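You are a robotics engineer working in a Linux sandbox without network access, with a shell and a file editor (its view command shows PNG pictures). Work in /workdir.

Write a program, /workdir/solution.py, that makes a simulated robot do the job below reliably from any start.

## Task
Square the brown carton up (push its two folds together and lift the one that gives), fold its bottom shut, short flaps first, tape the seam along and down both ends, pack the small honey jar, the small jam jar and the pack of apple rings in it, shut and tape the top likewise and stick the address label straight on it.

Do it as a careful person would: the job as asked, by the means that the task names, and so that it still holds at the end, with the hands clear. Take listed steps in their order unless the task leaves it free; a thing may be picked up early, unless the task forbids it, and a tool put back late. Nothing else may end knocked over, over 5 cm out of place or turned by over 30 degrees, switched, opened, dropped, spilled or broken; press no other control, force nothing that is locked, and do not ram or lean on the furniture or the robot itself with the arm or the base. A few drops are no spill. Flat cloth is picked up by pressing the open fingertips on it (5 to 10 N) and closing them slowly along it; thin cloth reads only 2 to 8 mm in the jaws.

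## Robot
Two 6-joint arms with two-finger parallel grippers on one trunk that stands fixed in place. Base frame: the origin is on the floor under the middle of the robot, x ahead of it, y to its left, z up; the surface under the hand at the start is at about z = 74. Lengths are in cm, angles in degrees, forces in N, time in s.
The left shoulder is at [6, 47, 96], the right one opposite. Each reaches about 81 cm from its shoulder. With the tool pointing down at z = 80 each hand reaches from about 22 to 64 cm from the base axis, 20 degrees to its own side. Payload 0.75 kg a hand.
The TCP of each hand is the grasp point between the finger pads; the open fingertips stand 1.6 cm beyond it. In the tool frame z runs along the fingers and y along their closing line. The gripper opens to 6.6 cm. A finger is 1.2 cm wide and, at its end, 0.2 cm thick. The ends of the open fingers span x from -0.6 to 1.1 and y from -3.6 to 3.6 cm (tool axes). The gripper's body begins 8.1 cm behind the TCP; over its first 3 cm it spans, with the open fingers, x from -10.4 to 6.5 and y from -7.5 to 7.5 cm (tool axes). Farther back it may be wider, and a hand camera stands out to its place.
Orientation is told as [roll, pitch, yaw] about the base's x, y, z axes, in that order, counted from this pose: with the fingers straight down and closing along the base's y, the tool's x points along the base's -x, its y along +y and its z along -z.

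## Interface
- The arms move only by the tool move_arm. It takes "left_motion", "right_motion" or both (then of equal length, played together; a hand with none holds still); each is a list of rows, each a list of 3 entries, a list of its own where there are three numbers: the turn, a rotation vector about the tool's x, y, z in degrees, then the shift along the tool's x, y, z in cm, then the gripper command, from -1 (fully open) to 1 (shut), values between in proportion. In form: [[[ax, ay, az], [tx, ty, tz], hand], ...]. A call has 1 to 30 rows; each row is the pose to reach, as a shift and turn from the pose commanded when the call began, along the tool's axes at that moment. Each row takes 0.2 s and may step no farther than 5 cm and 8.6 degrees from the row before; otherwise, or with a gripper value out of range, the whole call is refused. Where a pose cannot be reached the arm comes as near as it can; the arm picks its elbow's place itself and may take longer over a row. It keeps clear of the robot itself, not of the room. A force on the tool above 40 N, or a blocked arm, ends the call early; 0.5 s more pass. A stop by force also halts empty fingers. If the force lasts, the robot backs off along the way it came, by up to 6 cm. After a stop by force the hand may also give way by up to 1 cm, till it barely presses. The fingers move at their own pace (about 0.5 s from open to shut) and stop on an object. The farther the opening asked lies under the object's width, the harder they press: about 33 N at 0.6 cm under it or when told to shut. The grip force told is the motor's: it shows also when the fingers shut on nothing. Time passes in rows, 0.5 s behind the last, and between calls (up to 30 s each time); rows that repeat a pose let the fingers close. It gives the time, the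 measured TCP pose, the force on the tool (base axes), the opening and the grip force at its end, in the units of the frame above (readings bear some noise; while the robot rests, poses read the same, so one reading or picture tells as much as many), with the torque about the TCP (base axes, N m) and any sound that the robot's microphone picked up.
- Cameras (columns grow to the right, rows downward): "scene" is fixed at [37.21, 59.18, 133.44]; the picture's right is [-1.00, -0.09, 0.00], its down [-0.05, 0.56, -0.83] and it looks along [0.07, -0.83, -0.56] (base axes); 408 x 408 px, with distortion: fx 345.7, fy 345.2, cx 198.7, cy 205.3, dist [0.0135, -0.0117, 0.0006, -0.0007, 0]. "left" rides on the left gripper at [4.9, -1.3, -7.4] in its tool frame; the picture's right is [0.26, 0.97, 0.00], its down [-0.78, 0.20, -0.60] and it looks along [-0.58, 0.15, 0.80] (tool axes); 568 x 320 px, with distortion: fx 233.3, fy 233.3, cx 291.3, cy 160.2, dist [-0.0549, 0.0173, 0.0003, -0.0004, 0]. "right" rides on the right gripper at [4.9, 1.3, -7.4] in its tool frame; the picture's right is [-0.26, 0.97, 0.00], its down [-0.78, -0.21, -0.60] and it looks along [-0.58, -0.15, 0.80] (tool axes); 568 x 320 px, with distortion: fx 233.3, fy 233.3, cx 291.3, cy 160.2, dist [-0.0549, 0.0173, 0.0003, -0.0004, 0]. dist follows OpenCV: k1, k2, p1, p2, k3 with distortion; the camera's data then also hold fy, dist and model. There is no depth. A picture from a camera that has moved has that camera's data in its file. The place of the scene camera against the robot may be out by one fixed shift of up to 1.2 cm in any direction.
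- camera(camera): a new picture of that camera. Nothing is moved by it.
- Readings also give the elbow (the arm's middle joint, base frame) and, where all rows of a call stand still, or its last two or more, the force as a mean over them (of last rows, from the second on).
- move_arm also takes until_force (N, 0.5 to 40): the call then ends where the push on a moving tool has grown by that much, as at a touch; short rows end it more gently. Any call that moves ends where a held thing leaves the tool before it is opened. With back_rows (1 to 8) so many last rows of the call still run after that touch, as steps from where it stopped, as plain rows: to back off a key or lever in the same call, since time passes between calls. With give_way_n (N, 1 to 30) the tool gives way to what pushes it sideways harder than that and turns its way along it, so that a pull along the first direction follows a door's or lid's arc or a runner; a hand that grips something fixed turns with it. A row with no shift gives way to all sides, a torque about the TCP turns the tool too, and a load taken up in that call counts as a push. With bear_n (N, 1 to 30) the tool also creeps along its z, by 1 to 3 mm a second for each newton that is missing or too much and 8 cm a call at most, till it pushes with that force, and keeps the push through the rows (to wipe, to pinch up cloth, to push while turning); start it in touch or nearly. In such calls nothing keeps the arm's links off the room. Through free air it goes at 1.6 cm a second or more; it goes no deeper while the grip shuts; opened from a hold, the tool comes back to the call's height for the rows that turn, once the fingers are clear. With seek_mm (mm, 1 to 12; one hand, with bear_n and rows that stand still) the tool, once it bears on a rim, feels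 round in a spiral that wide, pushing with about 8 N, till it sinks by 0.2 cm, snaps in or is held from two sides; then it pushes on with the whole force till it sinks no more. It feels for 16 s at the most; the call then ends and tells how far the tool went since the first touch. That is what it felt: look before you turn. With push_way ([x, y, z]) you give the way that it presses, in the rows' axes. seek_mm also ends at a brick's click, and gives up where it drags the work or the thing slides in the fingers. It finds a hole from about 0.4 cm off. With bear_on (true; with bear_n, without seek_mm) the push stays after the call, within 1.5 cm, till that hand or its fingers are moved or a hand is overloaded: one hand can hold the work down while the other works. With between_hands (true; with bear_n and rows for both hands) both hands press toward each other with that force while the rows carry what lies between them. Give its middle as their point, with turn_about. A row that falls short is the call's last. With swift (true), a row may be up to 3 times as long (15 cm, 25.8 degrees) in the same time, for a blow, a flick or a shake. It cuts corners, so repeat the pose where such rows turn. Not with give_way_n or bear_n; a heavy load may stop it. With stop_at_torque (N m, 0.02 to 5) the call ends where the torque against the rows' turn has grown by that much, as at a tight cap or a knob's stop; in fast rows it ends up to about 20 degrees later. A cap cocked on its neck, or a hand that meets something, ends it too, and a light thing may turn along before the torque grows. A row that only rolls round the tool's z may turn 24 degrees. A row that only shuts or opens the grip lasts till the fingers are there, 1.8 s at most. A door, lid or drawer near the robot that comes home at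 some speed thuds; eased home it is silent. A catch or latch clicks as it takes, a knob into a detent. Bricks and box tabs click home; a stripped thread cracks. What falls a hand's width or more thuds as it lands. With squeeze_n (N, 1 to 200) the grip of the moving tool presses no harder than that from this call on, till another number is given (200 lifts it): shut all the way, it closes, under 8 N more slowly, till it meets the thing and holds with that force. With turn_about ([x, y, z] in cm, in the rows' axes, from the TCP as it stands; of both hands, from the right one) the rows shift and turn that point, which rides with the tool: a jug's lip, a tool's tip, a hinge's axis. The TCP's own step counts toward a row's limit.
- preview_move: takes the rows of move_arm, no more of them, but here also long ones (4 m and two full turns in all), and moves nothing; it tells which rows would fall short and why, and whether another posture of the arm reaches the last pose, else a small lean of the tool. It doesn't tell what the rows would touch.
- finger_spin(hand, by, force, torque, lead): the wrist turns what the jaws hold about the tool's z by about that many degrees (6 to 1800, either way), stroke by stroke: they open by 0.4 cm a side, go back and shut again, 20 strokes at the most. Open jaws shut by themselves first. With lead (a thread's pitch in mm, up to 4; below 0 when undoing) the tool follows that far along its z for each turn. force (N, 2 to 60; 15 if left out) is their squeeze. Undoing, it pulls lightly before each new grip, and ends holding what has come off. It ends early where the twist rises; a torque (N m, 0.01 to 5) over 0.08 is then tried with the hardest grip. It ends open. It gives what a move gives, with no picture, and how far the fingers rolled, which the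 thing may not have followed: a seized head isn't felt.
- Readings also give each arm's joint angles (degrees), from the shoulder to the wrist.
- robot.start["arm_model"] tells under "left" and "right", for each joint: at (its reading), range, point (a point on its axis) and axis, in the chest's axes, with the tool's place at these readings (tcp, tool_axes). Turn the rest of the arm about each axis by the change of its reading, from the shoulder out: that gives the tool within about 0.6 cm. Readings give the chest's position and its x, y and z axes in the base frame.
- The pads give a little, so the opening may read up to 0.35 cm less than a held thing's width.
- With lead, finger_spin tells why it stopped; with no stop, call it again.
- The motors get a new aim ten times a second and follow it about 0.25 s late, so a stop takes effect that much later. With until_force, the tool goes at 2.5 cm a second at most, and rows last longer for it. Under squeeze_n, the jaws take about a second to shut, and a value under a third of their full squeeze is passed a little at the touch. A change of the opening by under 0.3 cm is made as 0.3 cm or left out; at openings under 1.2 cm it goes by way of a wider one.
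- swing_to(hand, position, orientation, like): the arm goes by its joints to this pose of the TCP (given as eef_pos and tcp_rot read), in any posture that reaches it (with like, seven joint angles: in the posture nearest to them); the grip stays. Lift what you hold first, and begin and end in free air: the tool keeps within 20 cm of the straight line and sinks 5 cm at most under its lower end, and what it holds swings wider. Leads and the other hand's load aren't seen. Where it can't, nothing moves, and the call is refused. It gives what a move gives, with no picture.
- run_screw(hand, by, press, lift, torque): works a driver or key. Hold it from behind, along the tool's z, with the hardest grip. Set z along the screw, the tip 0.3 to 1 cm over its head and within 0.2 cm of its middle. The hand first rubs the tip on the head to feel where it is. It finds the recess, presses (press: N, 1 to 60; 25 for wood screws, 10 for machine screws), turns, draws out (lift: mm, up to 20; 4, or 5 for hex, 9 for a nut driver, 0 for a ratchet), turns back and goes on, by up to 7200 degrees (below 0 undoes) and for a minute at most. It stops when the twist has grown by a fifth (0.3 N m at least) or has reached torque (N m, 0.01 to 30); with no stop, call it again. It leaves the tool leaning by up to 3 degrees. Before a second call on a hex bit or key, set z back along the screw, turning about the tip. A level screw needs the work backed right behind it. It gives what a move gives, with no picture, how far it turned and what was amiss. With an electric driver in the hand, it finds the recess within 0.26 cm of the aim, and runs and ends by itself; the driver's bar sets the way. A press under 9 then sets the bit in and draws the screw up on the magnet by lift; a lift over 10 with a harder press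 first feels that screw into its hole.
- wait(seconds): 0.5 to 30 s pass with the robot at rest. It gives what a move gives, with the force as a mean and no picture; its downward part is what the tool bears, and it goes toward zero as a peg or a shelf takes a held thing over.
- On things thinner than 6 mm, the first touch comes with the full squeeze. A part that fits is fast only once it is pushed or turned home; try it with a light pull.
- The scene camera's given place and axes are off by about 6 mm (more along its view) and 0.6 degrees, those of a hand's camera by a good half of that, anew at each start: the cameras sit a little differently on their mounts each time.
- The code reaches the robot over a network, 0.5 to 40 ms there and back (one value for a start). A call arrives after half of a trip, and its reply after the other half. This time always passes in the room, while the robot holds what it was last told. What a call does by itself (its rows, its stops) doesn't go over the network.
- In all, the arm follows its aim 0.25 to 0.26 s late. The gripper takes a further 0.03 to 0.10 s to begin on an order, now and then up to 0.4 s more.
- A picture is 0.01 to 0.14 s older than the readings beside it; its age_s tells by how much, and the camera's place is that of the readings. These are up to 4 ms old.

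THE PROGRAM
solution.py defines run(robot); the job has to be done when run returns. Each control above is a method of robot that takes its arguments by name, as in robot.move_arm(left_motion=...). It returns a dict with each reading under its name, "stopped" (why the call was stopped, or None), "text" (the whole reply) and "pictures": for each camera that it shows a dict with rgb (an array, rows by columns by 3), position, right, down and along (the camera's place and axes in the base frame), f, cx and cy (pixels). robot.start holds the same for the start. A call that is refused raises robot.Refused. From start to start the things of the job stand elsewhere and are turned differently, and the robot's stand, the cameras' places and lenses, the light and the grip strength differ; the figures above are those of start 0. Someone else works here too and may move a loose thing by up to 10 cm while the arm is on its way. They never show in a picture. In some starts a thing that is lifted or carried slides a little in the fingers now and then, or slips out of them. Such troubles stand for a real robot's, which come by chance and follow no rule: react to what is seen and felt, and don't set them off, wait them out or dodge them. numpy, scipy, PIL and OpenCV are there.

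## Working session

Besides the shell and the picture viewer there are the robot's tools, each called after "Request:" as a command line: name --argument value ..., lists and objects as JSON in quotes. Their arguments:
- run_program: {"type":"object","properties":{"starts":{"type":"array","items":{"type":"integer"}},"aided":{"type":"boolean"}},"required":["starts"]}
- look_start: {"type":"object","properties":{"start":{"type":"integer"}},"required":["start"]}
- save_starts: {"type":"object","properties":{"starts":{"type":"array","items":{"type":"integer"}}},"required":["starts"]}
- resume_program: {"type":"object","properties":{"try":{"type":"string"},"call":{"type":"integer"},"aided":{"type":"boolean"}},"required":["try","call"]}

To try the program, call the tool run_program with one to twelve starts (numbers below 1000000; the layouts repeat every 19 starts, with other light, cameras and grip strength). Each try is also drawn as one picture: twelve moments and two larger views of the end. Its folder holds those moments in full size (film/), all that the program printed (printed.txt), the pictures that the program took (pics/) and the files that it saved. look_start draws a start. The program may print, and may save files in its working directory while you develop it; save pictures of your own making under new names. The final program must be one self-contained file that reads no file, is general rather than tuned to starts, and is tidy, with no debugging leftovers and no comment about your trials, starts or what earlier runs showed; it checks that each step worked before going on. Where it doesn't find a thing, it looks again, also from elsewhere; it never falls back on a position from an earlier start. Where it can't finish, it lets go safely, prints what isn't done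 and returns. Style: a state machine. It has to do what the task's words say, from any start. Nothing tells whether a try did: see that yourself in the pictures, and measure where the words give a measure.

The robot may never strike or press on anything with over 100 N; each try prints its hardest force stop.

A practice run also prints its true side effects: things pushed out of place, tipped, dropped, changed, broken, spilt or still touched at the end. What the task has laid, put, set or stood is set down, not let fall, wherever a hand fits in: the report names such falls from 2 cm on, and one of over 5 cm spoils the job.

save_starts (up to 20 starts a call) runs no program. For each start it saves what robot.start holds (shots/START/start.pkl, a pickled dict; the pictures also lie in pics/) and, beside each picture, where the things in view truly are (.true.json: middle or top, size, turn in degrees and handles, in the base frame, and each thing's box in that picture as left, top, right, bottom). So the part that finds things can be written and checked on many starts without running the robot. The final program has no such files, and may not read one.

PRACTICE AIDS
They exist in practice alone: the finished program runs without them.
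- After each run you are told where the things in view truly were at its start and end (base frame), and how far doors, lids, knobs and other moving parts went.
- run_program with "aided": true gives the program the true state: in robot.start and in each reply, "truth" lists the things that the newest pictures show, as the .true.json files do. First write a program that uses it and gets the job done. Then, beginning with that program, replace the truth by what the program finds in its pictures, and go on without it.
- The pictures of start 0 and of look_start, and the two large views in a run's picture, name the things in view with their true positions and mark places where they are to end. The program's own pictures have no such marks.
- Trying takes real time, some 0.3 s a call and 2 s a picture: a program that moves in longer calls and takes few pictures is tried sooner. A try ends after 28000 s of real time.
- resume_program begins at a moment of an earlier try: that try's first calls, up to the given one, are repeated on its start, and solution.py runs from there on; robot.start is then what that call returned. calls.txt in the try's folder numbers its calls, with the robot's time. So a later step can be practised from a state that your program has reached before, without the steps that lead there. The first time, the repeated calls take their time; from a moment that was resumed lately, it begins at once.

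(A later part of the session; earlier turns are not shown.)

```bash
cd /workdir && sed -n 520,1001p dev/src/g_job.py
```

```text
        self.descend_near_wall()
        self.roll(CUT)
        self.roll(AWAY, 1.5)
        return "return_gun"

    def laying_way(self, place):
        """The way on which the gun's nose is set down and the gun is laid at a place. One that hangs freely is swung forward for that."""
        G = planar(*place)
        M = G @ inverse(planar(*self.places[GUN.name])) @ self.holds["right"].pose
        ahead, length = M[:3, 0] * np.sign(M[:3, 0] @ G[:3, 0]), 15.3 - apply(inverse(G), M[:3, 3])[0]
        return [shifted(about(apply(M, TIP * Z), np.cross(ahead, Z), self.gun_fallen * angle / 2) @ M,
                        ahead * (length - length * cos(angle) + 2.9 * sin(angle)) + Z * (length * sin(angle) + 2.9 * cos(angle) - 2.9))
                for angle in range(72 if self.gun_fallen else 56, -1, -8)]

    def lay_gun_down(self):
        """Lay the gun back where it lay at first, or as near to that as the carton leaves room."""
        solids = self.carton_solids() + self.counter()

        def cost(place):
            off = np.linalg.norm(place - self.gun_home)
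            return off / 10 + (off > 3.5) + 9 * any(np.linalg.norm(place - other) < 6 for other in self.barred)

        def rooms(place):
            yield clearance(apply(planar(*place) @ pose(2.9 * Z), GUN_POINTS), solids)
            yield clearance(np.vstack([apply(M, hand_points(4.6)) for M in self.laying_way(place)]), solids)

        place, _ = best_of(self.gun_home + np.pad(grid([-6, -3, -1.5, 0, 1.5], np.arange(-21, 1, 1.5), [0]), ((0, 0), (0, 1))), cost, rooms, 1.2)
        way = self.laying_way(place)
        self.rig.glide("right", shifted(way[0], 6 * Z), force=3 * Z)
        self.barred.append(place)
        self.rig.go("right", way, [0.4 * rest * Z for rest in range(len(way))][::-1], step=1)
        self.places[GUN.name], self.barred = place, []
        self.release("right", 4.6)
        self.rig.go("right", backed(way[-1], 10))

    def return_gun(self):
        """Take both hands off the carton and put the gun back."""
        F, M, (u, w, z) = self.frame, self.arms["right"].tool, self.roller()
        beside = abs(u) < 20 and abs(w) < 10 and not self.gun_fallen
        if beside and z < 6:
            away = max(14 - abs(u), 0) * np.sign(u) * F[:3, 0] * (z < 0.5)
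            self.rig.go("right", [shifted(M, away), shifted(M, away + (7 - z) * Z)], 3 * Z, step=1.5)
        self.withdraw("left")
        self.park("left")
        if beside:
            self.roll([(max(u, -10), 10, 0, 0, 0), (18, 10, 0, 0, 0)], 2.5)
        self.lay_gun_down()
        self.park("right")
        return "assess"

    def best_handle_grip(self, place):
        """Where along its handle, and with what lean, the fallen gun is best taken at a place; and the room for that and for its way home."""
        G, solids = self.gun_kind.model(place)[0], self.around(GUN)

        def rooms(option):
            yield clearance(np.linspace((*place[:2], 80), (*self.gun_home[:2], 80)), solids) - 2.5
            M = handle_grip(G, *option)
            yield self.room("right", [M, backed(M, 6)], solids + self.gun_kind.solids(place)[:-1], 4.6)

        return best_of(itertools.product((-9, -10.5, -12, -13.5), range(-45, 46, 15)),
                       lambda option: abs(option[0] + 10.5) / 10 + abs(option[1]) / 60, rooms, 2.5)

    def fetch_gun(self):
        """Lift the fallen gun by the end of its handle. It then hangs straight down, and can be laid back right side up."""
        gun = self.gun_kind = self.find_fallen(FALLEN_GUNS, "right")
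        place = self.places[GUN.name]
        if gun is GUN_ON_EDGE:
            return "topple_gun"
        if gun is GUN_ON_PLATE and np.all(abs(wrap(place - self.gun_home)[:3]) < (3, 3, 15)):
            self.gun_fallen = False
            self.park("right")
            return "assess"
        G, ((along, lean), room) = gun.model(place)[0], self.best_handle_grip(place)
        if room < -0.3:
            return "drag_gun"
        M, top = handle_grip(G, along, lean), shifted(handle_grip(G, along, 0), -along * G[:3, 0] + (16 - along) * Z)
        self.travel("right", [backed(M, 10), M, top])
        M = self.close_look(gun, "right") @ M
        self.rig.go("right", [backed(M, 6), M], jaws=4.6, step=1.5)
        self.grip("right", GUN.name, 15, 1.7, 2.9)
        self.holds["right"] = self.holds["right"]._replace(pose=handle_grip(planar(*self.places[GUN.name]), along, 0))
        self.rig.go("right", [shifted(M, 6 * Z), top], 3 * Z, step=1)
        return "return_gun"

    def drag_gun(self):
        """Press the fingertips on the fallen gun's roll and slide it to where its handle is free."""
        place, solids = self.places[GUN.name], self.around(GUN)
        G = self.gun_kind.model(place)[0]
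        hub, outline = vec(*apply(G, (3.4, 0.85, 2.9))[:2], TABLE + 5.4), apply(G, np.vstack([GUN_POINTS, NOSE]) + 2.9 * Z)
        ahead, now = unit((hub - self.arms["right"].shoulder) * (1, 1, 0)), min(clearance(outline, solids), 1)
        options = [tip(hub + 0.6 * sin(lean) * Z, leaning(lean, rz(turn) @ ahead, rz(turn) @ ahead * side))
                   for lean in (0, 15, 30, 40) for turn in (0, -50, 50) for side in (-1, 1)]
        M, _ = best_of(options, lambda M: 1 + M[2, 2], lambda M: [self.room("right", [M, backed(M, 6)], solids, HALF_OPEN)], 2)

        def rooms(shift):
            yield (outline + shift)[:, 0].min() - self.near_edge + 3
            yield 2 + 3 * (min(clearance(outline + s * shift, solids) for s in np.linspace(0.1, 1, 6)) - now)
            yield self.room("right", [backed(M, 6), M, shifted(M, shift)], solids, HALF_OPEN) + 1
            yield self.best_handle_grip(place + np.r_[shift, 0])[1]

        shift, room = best_of(grid(range(-20, 21, 4), range(-24, 25, 4), [0]), lambda shift: np.linalg.norm(shift) / 25, rooms, 2)
        if room < 0:
            raise Trouble("there is no room to fetch the tape gun")
        way = [M, shifted(M, shift)]
        self.travel("right", [backed(M, 9)] + way)
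        self.rig.go("right", backed(M, 1.5), jaws=HALF_OPEN)
        self.rig.go("right", M, -12 * Z, step=0.5)
        self.rig.go("right", way, -12 * Z + 5 * unit(shift), step=1)
        self.places[GUN.name] = place + np.r_[shift, 0]
        self.rig.go("right", [backed(way[-1], 1), backed(way[-1], 9)], 0)
        return "fetch_gun"

    def topple_gun(self):
        """Tip the gun that has come to stand on its edge over, to the side where it has room. A push that rises does not slide it."""
        G, solids = GUN_ON_EDGE.model(self.places[GUN.name])[0], self.around(GUN)
        axle = apply(G, (3.4, 0.85, 2.9))
        push = max((-G[:3, 2], G[:3, 2]), key=lambda way: min(clearance((axle + 9 * way)[None], solids), (axle + 9 * way)[0] - self.near_edge - 2, 6))
        way = [tip(axle + push * along + height * Z, aim(-Z, G[:3, 0])) for along, height in ((-6, 14), (-6, 1), (-4.5, 1), (2, 4.6), (6, 5), (6, 14))]
        if self.room("right", way, solids, 0) < 0:
            raise Trouble("there is no room to tip the tape gun over")
        self.travel("right", way)
        self.rig.go("right", way, jaws=0, step=0.7)
        self.park("right")
        return "assess"

    def check_tape(self):
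        """See whether the tape lies all along the seam and down both ends; if not, another strip is laid."""
        for hand, end in zip(HANDS, (-1, 1)):
            self.pictures += self.views(hand, apply(self.frame, (10 * end, 0, 0)), 1, (30, 40), end * self.frame[:3, 0])
            self.park(hand)
        seen, self.fresh_tape = self.tape_seen() > 0.1, False
        if seen.all() or self.strips > 2 and seen[2:-2].all():
            self.taped, self.strips = self.taped + 1, 0
        else:
            print("check_tape: the tape is incomplete")
        return "assess"

    # ------------------------------------------------------------ turning the carton over

    def turn_over(self):
        """Take the carton by two opposite edges and roll it half a turn about that diagonal."""
        start = self.frame @ pose(-6 * Z)
        self.spot, _ = self.work_spot(RIM_ON_BOTTOM)
        solids, ends = self.solids(), dict(zip(HANDS, (-1, 1)))

        def carton(x, y, yaw, z, roll):
            return pose((x, y, z), rz(yaw) @ from_rotvec(unit(X - Y) * roll))

        def rooms(place):
            B = carton(*place, TABLE + 6.1, 180)
            yield clearance(apply(B, grid([-10.4, 0, 10.4], [-7.4, 0, 7.4], [0, 6])), solids) - 1
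            yield min(self.room(hand, [B @ corner_grip(end, -47, away) for away in (0, 4)], solids) for hand, end in ends.items())

        landing, _ = best_of(grid(np.arange(36, 45), np.arange(-26, -7), range(-60, -19, 5)),
                             lambda place: 0.03 * np.linalg.norm((place - (*self.spot[:2], -35)) * (1, 1, 0.3)), rooms, 2)

        def carry(stages, squeeze=12, lead=0.0, **options):
            """The far-reaching left arm has little strength to spare; where it leads, the right one helps to lift it."""
            self.rig.move({hand: ([shifted(B @ corner_grip(end, pitch), -end * lead * Z) for B, pitch in stages],
                                  [-squeeze * end * B[:3, :3] @ unit((10.35, -7.35, 0)) for B, _ in stages], None)
                           for hand, end in ends.items()}, insist=True, **options)
            if np.linalg.norm(np.subtract(*(apply(self.arms[hand].tool, TIP * Z) for hand in HANDS))) < 17.8:
                raise Trouble("the carton is not between the hands")

        aloft = [(carton(39, -15, -45, 98, roll), 0) for roll in range(0, 181, 30)]
        for hand, end in ends.items():
            self.travel(hand, [shifted(start @ corner_grip(end, 40, 4), 10 * Z), start @ corner_grip(end, 40)] + [B @ corner_grip(end, 0) for B, _ in aloft[::3]])
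        self.confirm_carton()
        self.rig.move({hand: (start @ corner_grip(end, 40, 3.4), 0, OPEN) for hand, end in ends.items()})
        self.rig.move({hand: (start @ corner_grip(end, 40), 0, OPEN) for hand, end in ends.items()}, step=1)
        carry([(start, 40)], 10, hold=1)
        carry([(shifted(start, 1.3 * Z), 40), (shifted(start, 5 * Z), 32)], 10, 1.3, step=0.7, turn=2)
        carry(aloft[:1], step=1, turn=2)
        self.carton = np.r_[landing - (0, 0, 90), RIM_ON_BOTTOM, 90, np.zeros(4)]
        carry(aloft)
        down = carton(*landing, TABLE + 6.1, 180)
        carry([(shifted(down, 7 * Z), -40), (shifted(down, 2 * Z), -47)], step=1, turn=2)
        carry([(shifted(down, -0.5 * Z), -47)], step=0.5)
        self.rig.move({hand: (None, 0, None) for hand in HANDS})
        self.rig.move({hand: ([down @ corner_grip(end, -47, 4), shifted(down @ corner_grip(end, -47, 5), 14 * Z)], 0, None) for hand, end in ends.items()})
        self.park(*HANDS)
        return "assess"

    def turn_round(self):
        """Take the standing carton by a long flap and bring it to the spot where it is worked on."""
        here = self.carton[:3]
        held = tip(vec(0, -7.175 + 4 * sin(self.carton[NEAR_LONG]), 4), aim(-Z, X))
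        way = [planar(*(here + (self.spot - here) * s), self.carton[3]) @ held for s in np.linspace(0, 1, 5)]
        self.approach("right", [backed(way[0], 9)] + way)
        self.rig.go("right", way[0], jaws=5.3)
        self.grip("right", "carton", 200, 0.05, 0.8)
        self.rig.go("right", [shifted(M, 0.3 * Z) for M in way] + way[-1:], step=1.5, turn=4)
        self.carton[:3] = self.spot
        self.release("right", 4.3)
        self.rig.go("right", backed(way[-1], 9))
        self.park("right")
        return "assess"

    # ------------------------------------------------------------ packing

    def best_grasp(self, hand, thing, place, lean, solids):
        """The best pose in which a hand takes a thing that stands at a place, and the room that it leaves."""
        top, outward = vec(*place[:2], place[3] + PACKING[thing.name].height), heading(place[:2] - self.arms[hand].shoulder[:2])

        def taking(yaw):
            return grasp(top, yaw, lean, 3 if hand == "left" else 2.2)

        yaw, room = best_of(place[2] + vec(0, 180) if thing is PACK else range(-180, 180, 15), lambda yaw: abs(wrap(yaw - outward)) / 900,
                            lambda yaw: [self.room(hand, [taking(yaw), backed(taking(yaw), 4)], solids)], 1.5)
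        return taking(yaw), room

    def around(self, *things):
        return self.solids(things) + self.carton_solids()

    def choose_good(self):
        """Choose the first of the goods that the right hand reaches or is handed with ease, or else the easiest.

        A carton that leaves too little room for handing them over is moved aside, if possible while it is empty.
        """
        def rooms(option):
            thing, state = option
            if state == "put_in":
                yield self.best_grasp("right", thing, self.places[thing.name], self.slot(thing).lean, self.around(thing))[1]
            else:
                yield self.relay(thing)[-1] - 0.3

        options = [(thing, state) for thing in GOODS if thing.name not in self.packed for state in ("put_in", "hand_over")]
        (self.good, state), room = best_of(options, lambda option: 0, rooms, 0.6)
        if room < -0.3 or not self.packed and self.relay(PACK, GOODS)[-1] < 0.8:
            spot, room_there = self.work_spot(RIM_ON_BOTTOM, self.spot[1] - 3)
            if room_there > 1:
                self.spot = spot
                return "turn_round"
        if room < -0.3:
            raise Trouble("there is no room to take the goods")
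        return state

    def pick(self, hand, thing, M, onward):
        """Grip one of the goods in a pose that is corrected from close by."""
        good = PACKING[thing.name]
        self.travel(hand, [backed(M, 9), M] + onward)
        self.rig.go(hand, backed(M, 4.5), step=1.5)
        M = self.close_look(thing, hand) @ M
        self.rig.go(hand, [backed(M, 4), M], step=1)
        if self.miss(hand)[2] > 1.3:
            raise Trouble(f"the {hand} hand is held up on its way to the {thing.name}")
        self.grip(hand, thing.name, good.squeeze, good.width - 0.8, good.width + 0.6)
        return M

    def free_spots(self, thing, xs, ys, yaws, gone=()):
        """Places at which a thing stands wholly on the board or wholly beside it."""
        board, outline = inverse(planar(*self.places[BOARD.name])), np.vstack([part.points[::4] for part in thing.parts])
        solids, spots = self.around(thing, BOARD, *gone), []
        for place in grid(xs, ys, yaws):
            points = apply(planar(*place), outline)
            beyond = (abs(apply(board, points)[:, :2]) - (5, 10)).max(1)
            if beyond.max() < 0.5 or beyond.min() > 0.8:
                spots.append((np.r_[place, thing.foot if beyond.max() < 0.5 else TABLE], min(points[:, 0].min() - self.near_edge - 0.5, clearance(points, solids))))
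        return spots

    def relay(self, thing, gone=()):
        """How the left hand best moves a thing into the right hand's reach: the spot, both poses, and the room left."""
        good, solids = self.slot(thing), self.around(thing, *gone)
        picks = {lean: self.best_grasp("left", thing, self.places[thing.name], lean, solids) for lean in (0, -12, 12, -24, 24, -34, 34)}
        spots = self.free_spots(thing, np.arange(29.5, 48, 1.5), np.arange(-14, 12, 1.5), range(-90, 90, 20) if thing is PACK else [0], gone)

        def placing(spot):
            return max(((lean, *self.best_grasp("left", thing, spot, lean, solids)) for lean in picks if picks[lean][1] > 0),
                       key=lambda option: min(option[2], picks[option[0]][1]) - abs(option[0]) / 100, default=(0, None, -9))

        def rooms(option):
            spot, room = option
            yield room
            yield self.best_grasp("right", thing, spot, good.lean, solids)[1] - 0.1
            lean, _, room = placing(spot)
            yield min(room, picks[lean][1])

        (spot, _), room = best_of(spots, lambda option: np.hypot(option[0][0] - 34, option[0][1]) / 40, rooms, 1.3)
        lean, N, _ = placing(spot)
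        return spot, picks[lean][0], N, room

    def carry_over(self, hand, thing, M, N):
        """Take a thing in one pose of a hand and set it down in another. Returns the first as it was corrected."""
        M = self.pick(hand, thing, M, self.arms[hand].glide_way(shifted(M, 9 * Z), shifted(N, 9 * Z)) + [N])
        self.rig.go(hand, shifted(M, 9 * Z), 1.5 * Z)
        self.check_grip(hand)
        self.rig.glide(hand, shifted(N, 9 * Z))
        self.rig.go(hand, shifted(N, 1.5 * Z))
        self.rig.go(hand, shifted(N, -0.3 * Z), 0, step=0.5)
        self.check_grip(hand)
        self.release(hand, OPEN)
        self.rig.go(hand, backed(N, 9))
        return M

    def hand_over(self):
        """Bring the chosen thing, with the left hand, to where the right hand reaches it."""
        thing = self.good
        spot, M, N, _ = self.relay(thing)
        turn = heading((N @ inverse(self.carry_over("left", thing, M, N)))[:3, 0])
        self.places[thing.name] = np.r_[spot[:2], wrap(self.places[thing.name][2] + turn), spot[3]]
        self.park("left")
        return "assess"

    def find_good(self):
        """Look for one of the goods that has gone astray. It may have fallen into the carton, or stand or lie on the table."""
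        thing = self.good = next(thing for thing in GOODS if thing.name in self.astray)
        kinds, hand = [thing, TOPPLED[thing]], HANDS[int(self.places[thing.name][1] < -5)]
        pictures = self.views("right", vec(*self.carton[:2], 78), 4, (36, 44), scatter=3, slant=8)
        self.park("right")
        kind, place, found = self.best_kind(kinds, zone_round(self.carton, 9), pictures)
        if found and self.in_carton(place):
            self.note_packed(kind, inverse(self.frame) @ kind.model(place)[0])
            self.disturbed = True
        else:
            kind = self.find_fallen(kinds, hand)
            self.park(hand)
            if kind is not thing:
                return "stand_jar"
        self.astray.discard(thing.name)
        self.lost.discard(thing.name)
        return "assess"

    def jar_picks(self, lying, leans):
        """The best few ways to take the jar that lies at a pose: the hand, its pose in the jar's frame, and the room."""
        solids, picks = self.around(self.good) + [TABLE_TOP], []
        for hand, lean, camera in itertools.product(HANDS, leans, (1, -1)):
            grips = [jar_grip(lean, camera, roll) for roll in (0, -15, 15)]
            H, room = best_of(grips, lambda H: abs(H[1, 2]), lambda H: [self.room(hand, [lying @ H, backed(lying @ H, 6), shifted(lying @ H, 9 * Z)], solids)], 1)
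            if room > -0.6:
                picks.append((hand, H, room + 0.6))
        return sorted(picks, key=lambda pick: -pick[2])[:4]

    def jar_move(self, lying, picks, ends):
        """Of some picks and some poses for the jar to end in, the pair with most room, if that will do."""
        solids = self.around(self.good) + [TABLE_TOP]

        def rooms(option):
            (hand, H, room), end = option
            yield room
            room = self.room(hand, [end @ H, backed(end @ H, 7), shifted(end @ H, 9 * Z)], solids) + 0.6
            yield room
            if room > 0:
                yield self.room(hand, self.arms[hand].glide_way(shifted(lying @ H, 9 * Z), shifted(end @ H, 9 * Z)), solids)

        option, room = best_of(itertools.product(picks, ends), lambda option: np.linalg.norm(option[1][:2, 3] - (lying[:2, 3] + (36, 0)) / 2) / 30, rooms, 1)
        return option if room > 0 else None

    def stand_jar(self):
        """Take a jar that lies on its side and stand it on a free spot. One that is hemmed in is first laid in the open."""
        jar, toppled = self.good, TOPPLED[self.good]
        if jar is PACK:
            raise Trouble("the pack of apple rings lies on its face, too wide for the jaws")
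        spots = self.free_spots(jar, np.arange(30, 58, 3), np.arange(-50, 25, 3), [0])
        upright = [planar(*spot) @ pose(R=rz(yaw)) for spot, room in spots if room > 1 for yaw in range(0, 360, 30)]

        def standing_up(lying):
            return self.jar_move(lying, self.jar_picks(lying, (45, 55, 63)), upright)

        lying = toppled.model(self.places[jar.name])[0]
        move = standing_up(lying)
        if move is None:
            picks, clear = self.jar_picks(lying, range(60, 136, 15)), sorted((-room, *spot) for spot, room in spots if room > 3 and spot[3] == TABLE)
            moves = (self.jar_move(lying, picks, toppled.model((x, y, yaw))[:1]) for _, x, y, *_ in clear[:30] for yaw in range(0, 360, 45))
            move = next((move for move in moves if move and standing_up(move[1])), None)
        if move is None:
            raise Trouble(f"there is no room to stand the {jar.name} up")
        (hand, H, _), end = move
        self.carry_over(hand, toppled, lying @ H, end @ H)
        self.places[jar.name] = np.r_[end[:2, 3], 0, TABLE]
        self.park(hand)
        return "find_good"

    def note_packed(self, thing, M):
        """Note that a thing is in the carton, at a pose in the carton's frame."""
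        self.contents += [(M @ pose(middle), vec(*half), radius) for middle, half, radius in thing.shapes]
        self.packed.append(thing.name)
        del self.places[thing.name]

    def slot(self, thing):
        """How a thing goes into the carton: as planned, or else beside what has fallen in."""
        good, F = PACKING[thing.name], self.frame
        if not self.disturbed:
            return good
        outline = np.vstack([part.points[::2] for part in thing.parts])
        solids = [panel for panel in carton_panels(carton_model(self.carton)) if panel[0][2, 3] > TABLE + 2]
        solids += [(F @ M, half, radius) for M, half, radius in self.contents]

        def rooms(option):
            yield clearance(apply(F @ packed_foot(option), outline), solids)
            yield self.room("right", [F @ packed_grasp(option)], solids, good.width + 1.2) + 0.5

        options = [good] + [good._replace(u=u, w=w, yaw=yaw, lean=lean, tilt=tilt) for u, w, yaw in grid(range(-7, 8), range(-4, 5), (-8, 0, 8))
                            for lean in (-4, 4, 12) for tilt in (-10, 0, 10)]
        option, room = best_of(options, lambda option: np.hypot(option.u - good.u, option.w - good.w) / 40, rooms, 0.5)
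        if room < -0.3:
            raise Trouble(f"there is no room in the carton for the {thing.name}")
        return option

    def put_in(self):
        """Stand the chosen thing in the carton with the right hand."""
        thing = self.good
        good, F, arm = self.slot(thing), self.frame, self.arms["right"]
        M, _ = self.best_grasp("right", thing, self.places[thing.name], good.lean, self.around(thing))
        inside = F @ packed_grasp(good)
        above = F @ grasp(vec(good.u / 2, good.w / 2, 9.5 + good.height), good.yaw + 90, good.lean, 2.2)

        def lifted(M):
            return [about(M[:3, 3] + height * Z, np.cross(M[:3, 3] - arm.shoulder, Z), tilt) @ shifted(M, height * Z) for height, tilt in ((6, 0), (19, 18))]

        M = self.pick("right", thing, M, lifted(M) + arm.glide_way(lifted(M)[-1], above) + [inside])
        self.rig.go("right", lifted(M), 1.5 * Z)
        self.check_grip("right")
        self.rig.glide("right", above)
        self.confirm_carton()
        self.rig.go("right", [blend(shifted(above, -12 * Z), shifted(inside, 6 * Z), 0.7), shifted(inside, 2 * Z)], step=1.5)
        self.rig.go("right", shifted(inside, -0.3 * Z), 0, step=0.5)
        self.check_grip("right")
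        self.note_packed(thing, packed_foot(good._replace(tilt=0)))
        self.release("right", arm.gap + 1.2)
        self.rig.go("right", [backed(inside, 4), backed(inside, 15)], step=1.5)
        self.park("right")
        return "assess"

    # ------------------------------------------------------------ labelling

    def take_label(self):
        """Pinch the label's free end and draw it off the feeder."""
        self.find_things([FEEDER], "left")
        L = planar(*self.places[FEEDER.name]) @ pose(7.5 * Z, rz(90))
        M, N, back = L @ LABEL_PINCH, self.frame @ LABEL_SPOT @ LABEL_PINCH, -L[:3, 0]
        self.travel("left", [shifted(M, 5 * back + 2 * Z), M, shifted(N, 8 * Z), N])
        self.rig.go("left", shifted(M, 4 * back), jaws=3, hold=1)
        self.rig.go("left", M, step=0.7, hold=1)
        self.rig.go("left", jaws=0, hold=6)
        self.rig.go("left", [shifted(M, 4 * back + Z), shifted(M, 9 * back + 2 * Z)], step=0.5)
        self.rig.go("left", shifted(M, 9 * back + 12 * Z))
        self.rig.glide("left", shifted(N, 9 * Z))
        return "stick_label"

    def see_label(self):
        """How the label has shifted and turned between the left fingertips."""
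        pinch = self.arms["left"].tool @ inverse(LABEL_PINCH) @ pose(-3.3 * X)
        seat, _, support = fit(LABEL, lambda seat: [pinch @ pose((*seat[:2], 0), rz(seat[2]) @ ry(seat[3])) @ pose(3.3 * X)], (0, 0, 0, 30),
                               (0.7, 0.7, 6, 8), self.pictures, reaches=(9, 6, 4, 3, 3))
        return pose(-3.3 * X) @ planar(*seat[:3], 0) @ pose(3.3 * X) if supported(support) else np.eye(4)

    def stick_label(self):
        """Lay the label on the top, far end first, and press it down."""
        self.find_carton()
        target = self.frame @ LABEL_SPOT
        N, ahead = target @ inverse(self.see_label()) @ LABEL_PINCH, target[:3, 0]
        self.rig.go("left", [shifted(N, height * Z + ahead * (8.1 - np.sqrt(8.1 ** 2 - min(height, 3.5) ** 2))) for height in (6, 4, 2.5, 1.2, 0.3)], step=0.5)
        self.travel("right", [target @ label_press(1, 5), target @ label_press(-4, 0)])
        self.rig.go("right", target @ label_press(1, 1), jaws=3, hold=1)
        self.dab(target, [3.8, 2.2, 0.6])
        self.rig.go("left", jaws=1.5, hold=2)
        self.rig.go("left", shifted(N, 0.3 * Z - 4 * ahead), step=0.5)
        self.rig.go("left", shifted(N, 8 * Z - 9 * ahead))
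        self.park("left")
        self.dab(target, [-1, -2.5, -4])
        self.withdraw("right")
        self.park("right")
        return "check_label"

    def dab(self, target, spots):
        """Press the right fingertips on some spots of the label, and leave them on the last."""
        stages = [stage for x in spots for stage in ((x, 1, 0), (x, 0, 0), (x, 0, 6), (x, 0, 6), (x, 0, 0), (x, 1, 0))][:-2]
        M = self.arms["right"].goal
        self.rig.go("right", [shifted(M, Z)] + [target @ label_press(x, height) for x, height, _ in stages], [0 * Z] + [-push * Z for *_, push in stages], step=0.8)

    def check_label(self):
        self.find_carton()
        place, _, support = fit(LABEL, lambda place: [self.frame @ LABEL_SPOT @ planar(*place, 0)], (0, 0, 0), (2, 2, 8), self.pictures)
        if not supported(support):
            raise Trouble("the label is not on the carton")
        print(f"The label lies {abs(place[2]):.0f} degrees off the seam's direction.")
        self.labelled = True
        return "assess"


def run(robot):
    Job(robot).run()
```

```bash
cd /workdir && cat dev/src/d_things.py && cat dev/dryfetch.py && cat dev/x_drop.py && cat dev/ed.py && cat dev/dryall.sh
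```

```text
# ---------------------------------------------------------------- the things

CARD = 0.35
FLAP = 7.15
HINGE = (4.8, 4.42)  # height of the long and of the short flaps' creases over the middle of the walls


def carton_parts():
    parts = []
    for i in range(4):
        half = (10.0, 7.0)[i % 2]
        parts.append(block((-half, half), (-HINGE[i % 2], HINGE[i % 2]), (-CARD, 0), "card", 0.8))
        parts += [block((-half + (0.05, 0.39)[i % 2], half - (0.05, 0.39)[i % 2]), (0, FLAP), (-CARD / 2, CARD / 2), "card", 0.8)] * 2
    return parts


CARTON = carton_parts()


def carton_places(M, corner, upper, lower):
    """Poses of the walls and flaps. M lies in the middle of the tube with y along it, corner is the
    angle between the walls, upper and lower are the angles of the flaps toward +y and -y."""
    c, s = cos(corner), sin(corner)
    places = []
    walls = [((-7 * c, 0, -7 * s), 0), ((10, 0, 0), corner), ((7 * c, 0, 7 * s), 180), ((-10, 0, 0), 180 + corner)]
    for i, (middle, turn) in enumerate(walls):
        wall = M @ pose(middle, ry(-turn))
        places += [wall, wall @ pose((0, HINGE[i % 2], -CARD / 2), rx(upper[i])),
                   wall @ pose((0, -HINGE[i % 2], -CARD / 2), rz(180) @ rx(lower[i]))]
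    return places


def lying_carton(place):
    """The carton on its front wall, from x, y and yaw of its middle when flat, and the angle of its corners."""
    corner = place[3] if len(place) > 3 else 2
    M = planar(*place[:3]) @ pose((7 * cos(corner) - 7, 0, CARD + 7 * sin(corner)))
    return carton_places(M, corner, [0] * 4, [0] * 4)


RIM_ON_FLAPS, RIM_ON_BOTTOM = TABLE + 16.75, TABLE + 9.9
FAR_LONG, FAR_SHORT, NEAR_LONG, NEAR_SHORT = 5, 6, 7, 8  # the upper flaps at +w, +u, -w and -u
LONGS, SHORTS = [FAR_LONG, NEAR_LONG], [FAR_SHORT, NEAR_SHORT]


def on_bottom(place):
    return len(place) > 4 and place[3] < RIM_ON_BOTTOM + 3


def standing_carton(place):
    """The upright carton, from x, y, yaw and height of its rim, its corners' angle and its upper flaps' angles."""
    M = planar(*place[:4]) @ pose((0, 0, -HINGE[0]), rx(90))
    return carton_places(M, place[4], place[5:], [90 * on_bottom(place)] * 4)


def carton_model(place):
    return standing_carton(place) if len(place) > 4 else lying_carton(place)


def carton_points(places):
    return np.vstack([apply(M, part.points[::3]) for part, M in zip(CARTON, places)])


def carton_panels(places):
    """A block for each wall and flap, thickened on the outside."""
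    return [(M @ pose(part.points.mean(0) - 1.5 * Z), np.ptp(part.points, axis=0) / 2 + 1.5 * Z, 0) for part, M in zip(CARTON, places)]


def carton_solid(places):
    """A block around the whole carton."""
    points = apply(inverse(places[0]), carton_points(places))
    return places[0] @ pose((points.min(0) + points.max(0)) / 2), np.ptp(points, axis=0) / 2, 0


class Thing:
    """A rigid thing on the table. Its place is x, y, yaw and the height of its foot."""

    def __init__(self, name, parts, solids, yaws, zone, quality, foot=TABLE, lie=np.eye(4)):
        self.name, self.parts, self.shapes, self.yaws, self.zone, self.foot = name, parts, solids, yaws, zone, foot
        self.quality = quality  # that a find must have to be believed
        self.lie = lie  # how it is turned over

    def model(self, place):
        return [planar(*np.r_[place, self.foot][:4]) @ self.lie] * len(self.parts)

    def solids(self, place):
        return [(self.model(place)[0] @ pose(middle), vec(*half), radius) for middle, half, radius in self.shapes]

    def likely_places(self, zone, pictures, more):
        return search(self.parts, self.model, zone, self.yaws, pictures, 3 + more)


class Toppled(Thing):
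    """A thing that has fallen over. It may lie anywhere, so it is sought by its strong colours alone, and at more places."""

    def __init__(self, thing, parts, lie, quality=25):
        super().__init__(thing.name, parts, thing.shapes, range(-180, 180, 30), WHOLE_TABLE, quality, lie=lie)

    def likely_places(self, zone, pictures, more):
        return search([part for part in self.parts if part.colour != "pale"], self.model, zone, self.yaws, pictures, 16 + more)


LEFT_ZONE, RIGHT_ZONE, WHOLE_TABLE = ((25, 66), (-10, 32)), ((33, 64), (-60, -28)), ((22, 80), (-78, 42))
JAR_SOLID = [((0, 0, 2.4), (0, 0, 2.4), 2.5), ((0, 0, 3.4), (1.8, 1.8, 3.4), 0)]

GUN = Thing("tape gun",
            [drum(3.4, 0.85, 5.4, (0.5, 5.3), "orange"), drum(3.4, 0.85, 3.7, (0.5, 5.45), "red"),
             block((-15.35, -2.6), (-2.77, -0.67), (1.4, 4.4), "red")],
            [((3.4, 0.85, 2.9), (2.2, 5.4, 2.9), 0), ((3.4, 0.85, 2.9), (5.4, 2.2, 2.9), 0), ((3.4, 0.85, 2.9), (4.2, 4.2, 2.9), 0),
             ((11.2, -3.6, 2.9), (4.2, 2.7, 2.9), 0), ((-9.3, -1.72, 2.2), (6.1, 1.2, 2.2), 0)],
            range(-50, 51, 10), RIGHT_ZONE, 100)
GUN_PLATE = Prism([(-3.9, -3.5), (14.2, -5.8), (14.6, -4.9), (6.7, 2.1), (-3.9, 2.1)], 0, 0.4, "hidden")
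FALLEN_GUNS = GUN_ON_PLATE, GUN_ON_ROLL, GUN_ON_EDGE = [
    Thing(GUN.name, GUN.parts + [GUN_PLATE], GUN.shapes, range(-180, 180, 20), WHOLE_TABLE, 70, lie=pose(height * Z, R) @ pose(-2.9 * Z))
    for height, R in ((2.9, np.eye(3)), (2.7, ry(-3.7) @ rx(180)), (5.6, ry(-23.5) @ rx(-90)))]
HONEY = Thing("honey jar", [drum(0, 0, 2.35, (5.5, 6.8), "yellow"), drum(0, 0, 2.45, (0, 5.2), "hidden")],
              JAR_SOLID, [0], LEFT_ZONE, 12, TABLE + 0.8)
JAM = Thing("jam jar", [drum(0, 0, 2.38, (5.5, 6.8), "pale"), drum(0, 0, 2.4, (4.1, 5.2), "red"), drum(0, 0, 2.45, (0, 4.1), "hidden")],
            JAR_SOLID, [0], LEFT_ZONE, 30, TABLE + 0.8)
PACK = Thing("pack of apple rings",
             [block((-3.95, 3.95), (-2.25, 2.25), (0, 7), "cream", 0.4), drum(2.26, -0.47, 1.13, (6.5, 7.01), "red")]
             + [block(ends, (-2.24, 2.24), (0, 6.99), "green", 0.4) for ends in ((-4, -3.9), (3.9, 4))],
             [((0, 0, 3.5), (4, 2.25, 3.5), 0)], range(-180, 180, 20), LEFT_ZONE, 110, TABLE + 0.8)
JAR_LABEL, JAR_ON_SIDE = drum(0, 0, 2.45, (0.95, 4.5), "hidden"), pose((-3.4, 0, 2.45), ry(90))
TOPPLED = {
    HONEY: Toppled(HONEY, [drum(0, 0, 2.35, ends, "yellow") for ends in ((0.1, 0.95), (4.5, 6.8))] + [JAR_LABEL], JAR_ON_SIDE),
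    JAM: Toppled(JAM, [drum(0, 0, 2.4, ends, "red") for ends in ((0.1, 0.95), (4.5, 5.6))] + [JAR_LABEL, drum(0, 0, 2.38, (5.6, 6.8), "pale")], JAR_ON_SIDE),
    PACK: Toppled(PACK, PACK.parts[:1] + PACK.parts[2:], pose((0, 3.5, 2.25), rx(90)), PACK.quality)}
BOARD = Thing("board", [block((-5, 5), (-10, 10), (0, 0.8), "blue"), block((-2.5, 2.5), (-9.6, 9.6), (0.8, 7.6), "hidden")],
              [((0, 0, 0.4), (5, 10, 0.4), 0)], range(-90, 90, 10), LEFT_ZONE, 45)
FEEDER = Thing("label feeder", [block((-3.2, 3.2), (-4.8, 4.8), (7.45, 7.5), "paper", 0.4), block((-6, 6), (-1.6, 9.4), (0, 7.2), "slate")],
               [((0, 3.5, 3.75), (6, 5.9, 3.75), 0), ((0, 0, 7.4), (3.2, 4.8, 0.2), 0)], range(-140, -39, 10), LEFT_ZONE, 70)
LABEL = [block((-4.8, 4.8), (-3.2, 3.2), (0, 0.05), "paper", 0.4)]
GOODS = (HONEY, JAM, PACK)
THINGS = (GUN, FEEDER, BOARD) + GOODS


"""kinematic dry run of fetch_gun for random fallen places"""
src=open('/workdir/dev/dry2.py').read().split("for st in (range(19)")[0]; import sys; sys.argv=['x','0']; exec(src)
rng=np.random.default_rng(1)
for k in range(40):
    st=k%19; f=Fake(); job=f.job=Dry(f); f.state='park'; job.choose_perches(Picture('scene',ST0['pictures']['scene'])); job.park(*HANDS)
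    job.places={k:np.array(v) for k,v in LAY[st]['places'].items()}; job.gun_home=job.places[GUN.name]; job.eyes.take=lambda eye:None
    job.carton=vec(39,-17,-50,RIM_ON_FLAPS,90,46,84,46,84); job.gun_fallen=True
    kind=FALLEN_GUNS[k%2]
    while 1:
        place=vec(rng.uniform(33,62),rng.uniform(-70,-28),rng.uniform(-180,180),74)
        pts=np.vstack([apply(kind.model(place)[0],p.points) for p in kind.parts])
        if clearance(pts,job.around(GUN))>0: break
    def ff(kinds,hand): job.places[GUN.name]=place; return kind
    job.find_fallen=ff; f.without=lambda:[GUN]; out=[]
    try:
        for state in('fetch_gun','return_gun'):
            f.state=state; f.reset(); new=job.step(state)
            bad=['%s %.1f@%s'%(k,*v) for k,v in f.worst.items() if v[0]<{'eas':-4,'lim':-1,'q5':10,'roo':-0.1,'han':.8,'jum':15,'unr':0}[k[:3] if k[:2]!='q5' else 'q5']]
            if bad: out.append(state+str(bad))
            if new=='assess': break
    except Exception as e: out.append('FAIL %s %r %s'%(state,e,[x.lineno for x in traceback.extract_tb(e.__traceback__)][2:]))
    print(k,place[:3].round(),job.gun_home[:3].round(),*out)
def experiment(job,px):
    s=job; rng=np.random.default_rng(int(px.start['left_eef_pos'][0]*100)); t0=time.time()
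    def step(st):
        px.state=st; new=s.step(st); report(job,px,st,new,time.time()-t0); pickle.dump(px.log,open('log.pkl','wb')); return new
    def gun():
        t=px.seen['red tape gun']; return '%s yaw %.0f tilt %.0f'%(f1(apply(job.dev_T,t['centre'])),t['yaw'],t.get('tilt',0))
    ff=type(s).find_fallen
    def g(self,*a):
        k=ff(self,*a); say('   found',FALLEN_GUNS.index(k),f1(s.places[GUN.name]),'true',gun(),'home',f1(s.gun_home[:3])); return k
    type(s).find_fallen=g
    step('survey'); step('take_stock')
    for k in range(3):
        px.state='drop'; F=planar(39,-17,-50,RIM_ON_FLAPS if rng.random()<.5 else RIM_ON_BOTTOM)
        M=s.grip_gun(); ahead=M[:3,0]; top=shifted(M,25*Z+6*ahead); mode=rng.integers(4)
        s.rig.go("right",[shifted(M,13*Z+4*ahead),top],3*Z,step=1)
        if mode:
            s.rig.go("right",about(top[:3,3],np.cross(Z,ahead),-25)@top); s.rig.go("right",hold=6,squeeze_n=200)
            way=s.arms['right'].glide_way(s.arms['right'].goal,F@gun_at(17,8,0)@inverse(gun_in_hand(HANGING)))
            s.rig.glide('right',way[max(1,int(len(way)*mode/3)-1)])
        say('DROP',mode,f0(s.arms['right'].tool[:3,3]))
        s.rig.go('right',jaws=OPEN,hold=4,squeeze_n=200); s.rig.go('right',jaws=0,hold=4)
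        state='recover'; s.visits.clear()
        for i in range(14):
            state=step(state)
            if state not in('recover','assess','fetch_gun','topple_gun','return_gun','take_stock') or state=='assess' and not s.gun_fallen: break
        say('RESULT',k,'OK' if not s.gun_fallen else 'FAIL',gun()); _print(k,'OK' if not s.gun_fallen else 'FAIL')
        if s.gun_fallen or time.time()-t0>1700: break
def sub(f,a,b):
    import glob
    p=glob.glob('/workdir/dev/src/'+f+'*')[0]; s=open(p).read(); assert s.count(a)==1,(f,a[:60],s.count(a)); open(p,'w').write(s.replace(a,b))
def method(f,name,new):
    """replace a method/function by name"""
    import glob,re
    p=glob.glob('/workdir/dev/src/'+f+'*')[0]; s=open(p).read()
    m=re.search(r'^( *)def %s\(.*?(?=\n\n+(?:\1(?:def |@|# -)|[A-Za-z#@])|\Z)'%name,s,re.S|re.M); assert m,name
    open(p,'w').write(s[:m.start()]+new.strip('\n')+s[m.end():])
cd /workdir; python3 dev/dry2.py 0,1,2,3,4,5,6,7,8,9 "$@" > /tmp/o1 & python3 dev/dry2.py 10,11,12,13,14,15,16,17,18 "$@" > /tmp/o2; wait; cat /tmp/o1 /tmp/o2 | sed -e 's/\. \+/ /g' -e 's/\[ \+/[/g' -e 's/\.\]/]/g'
```

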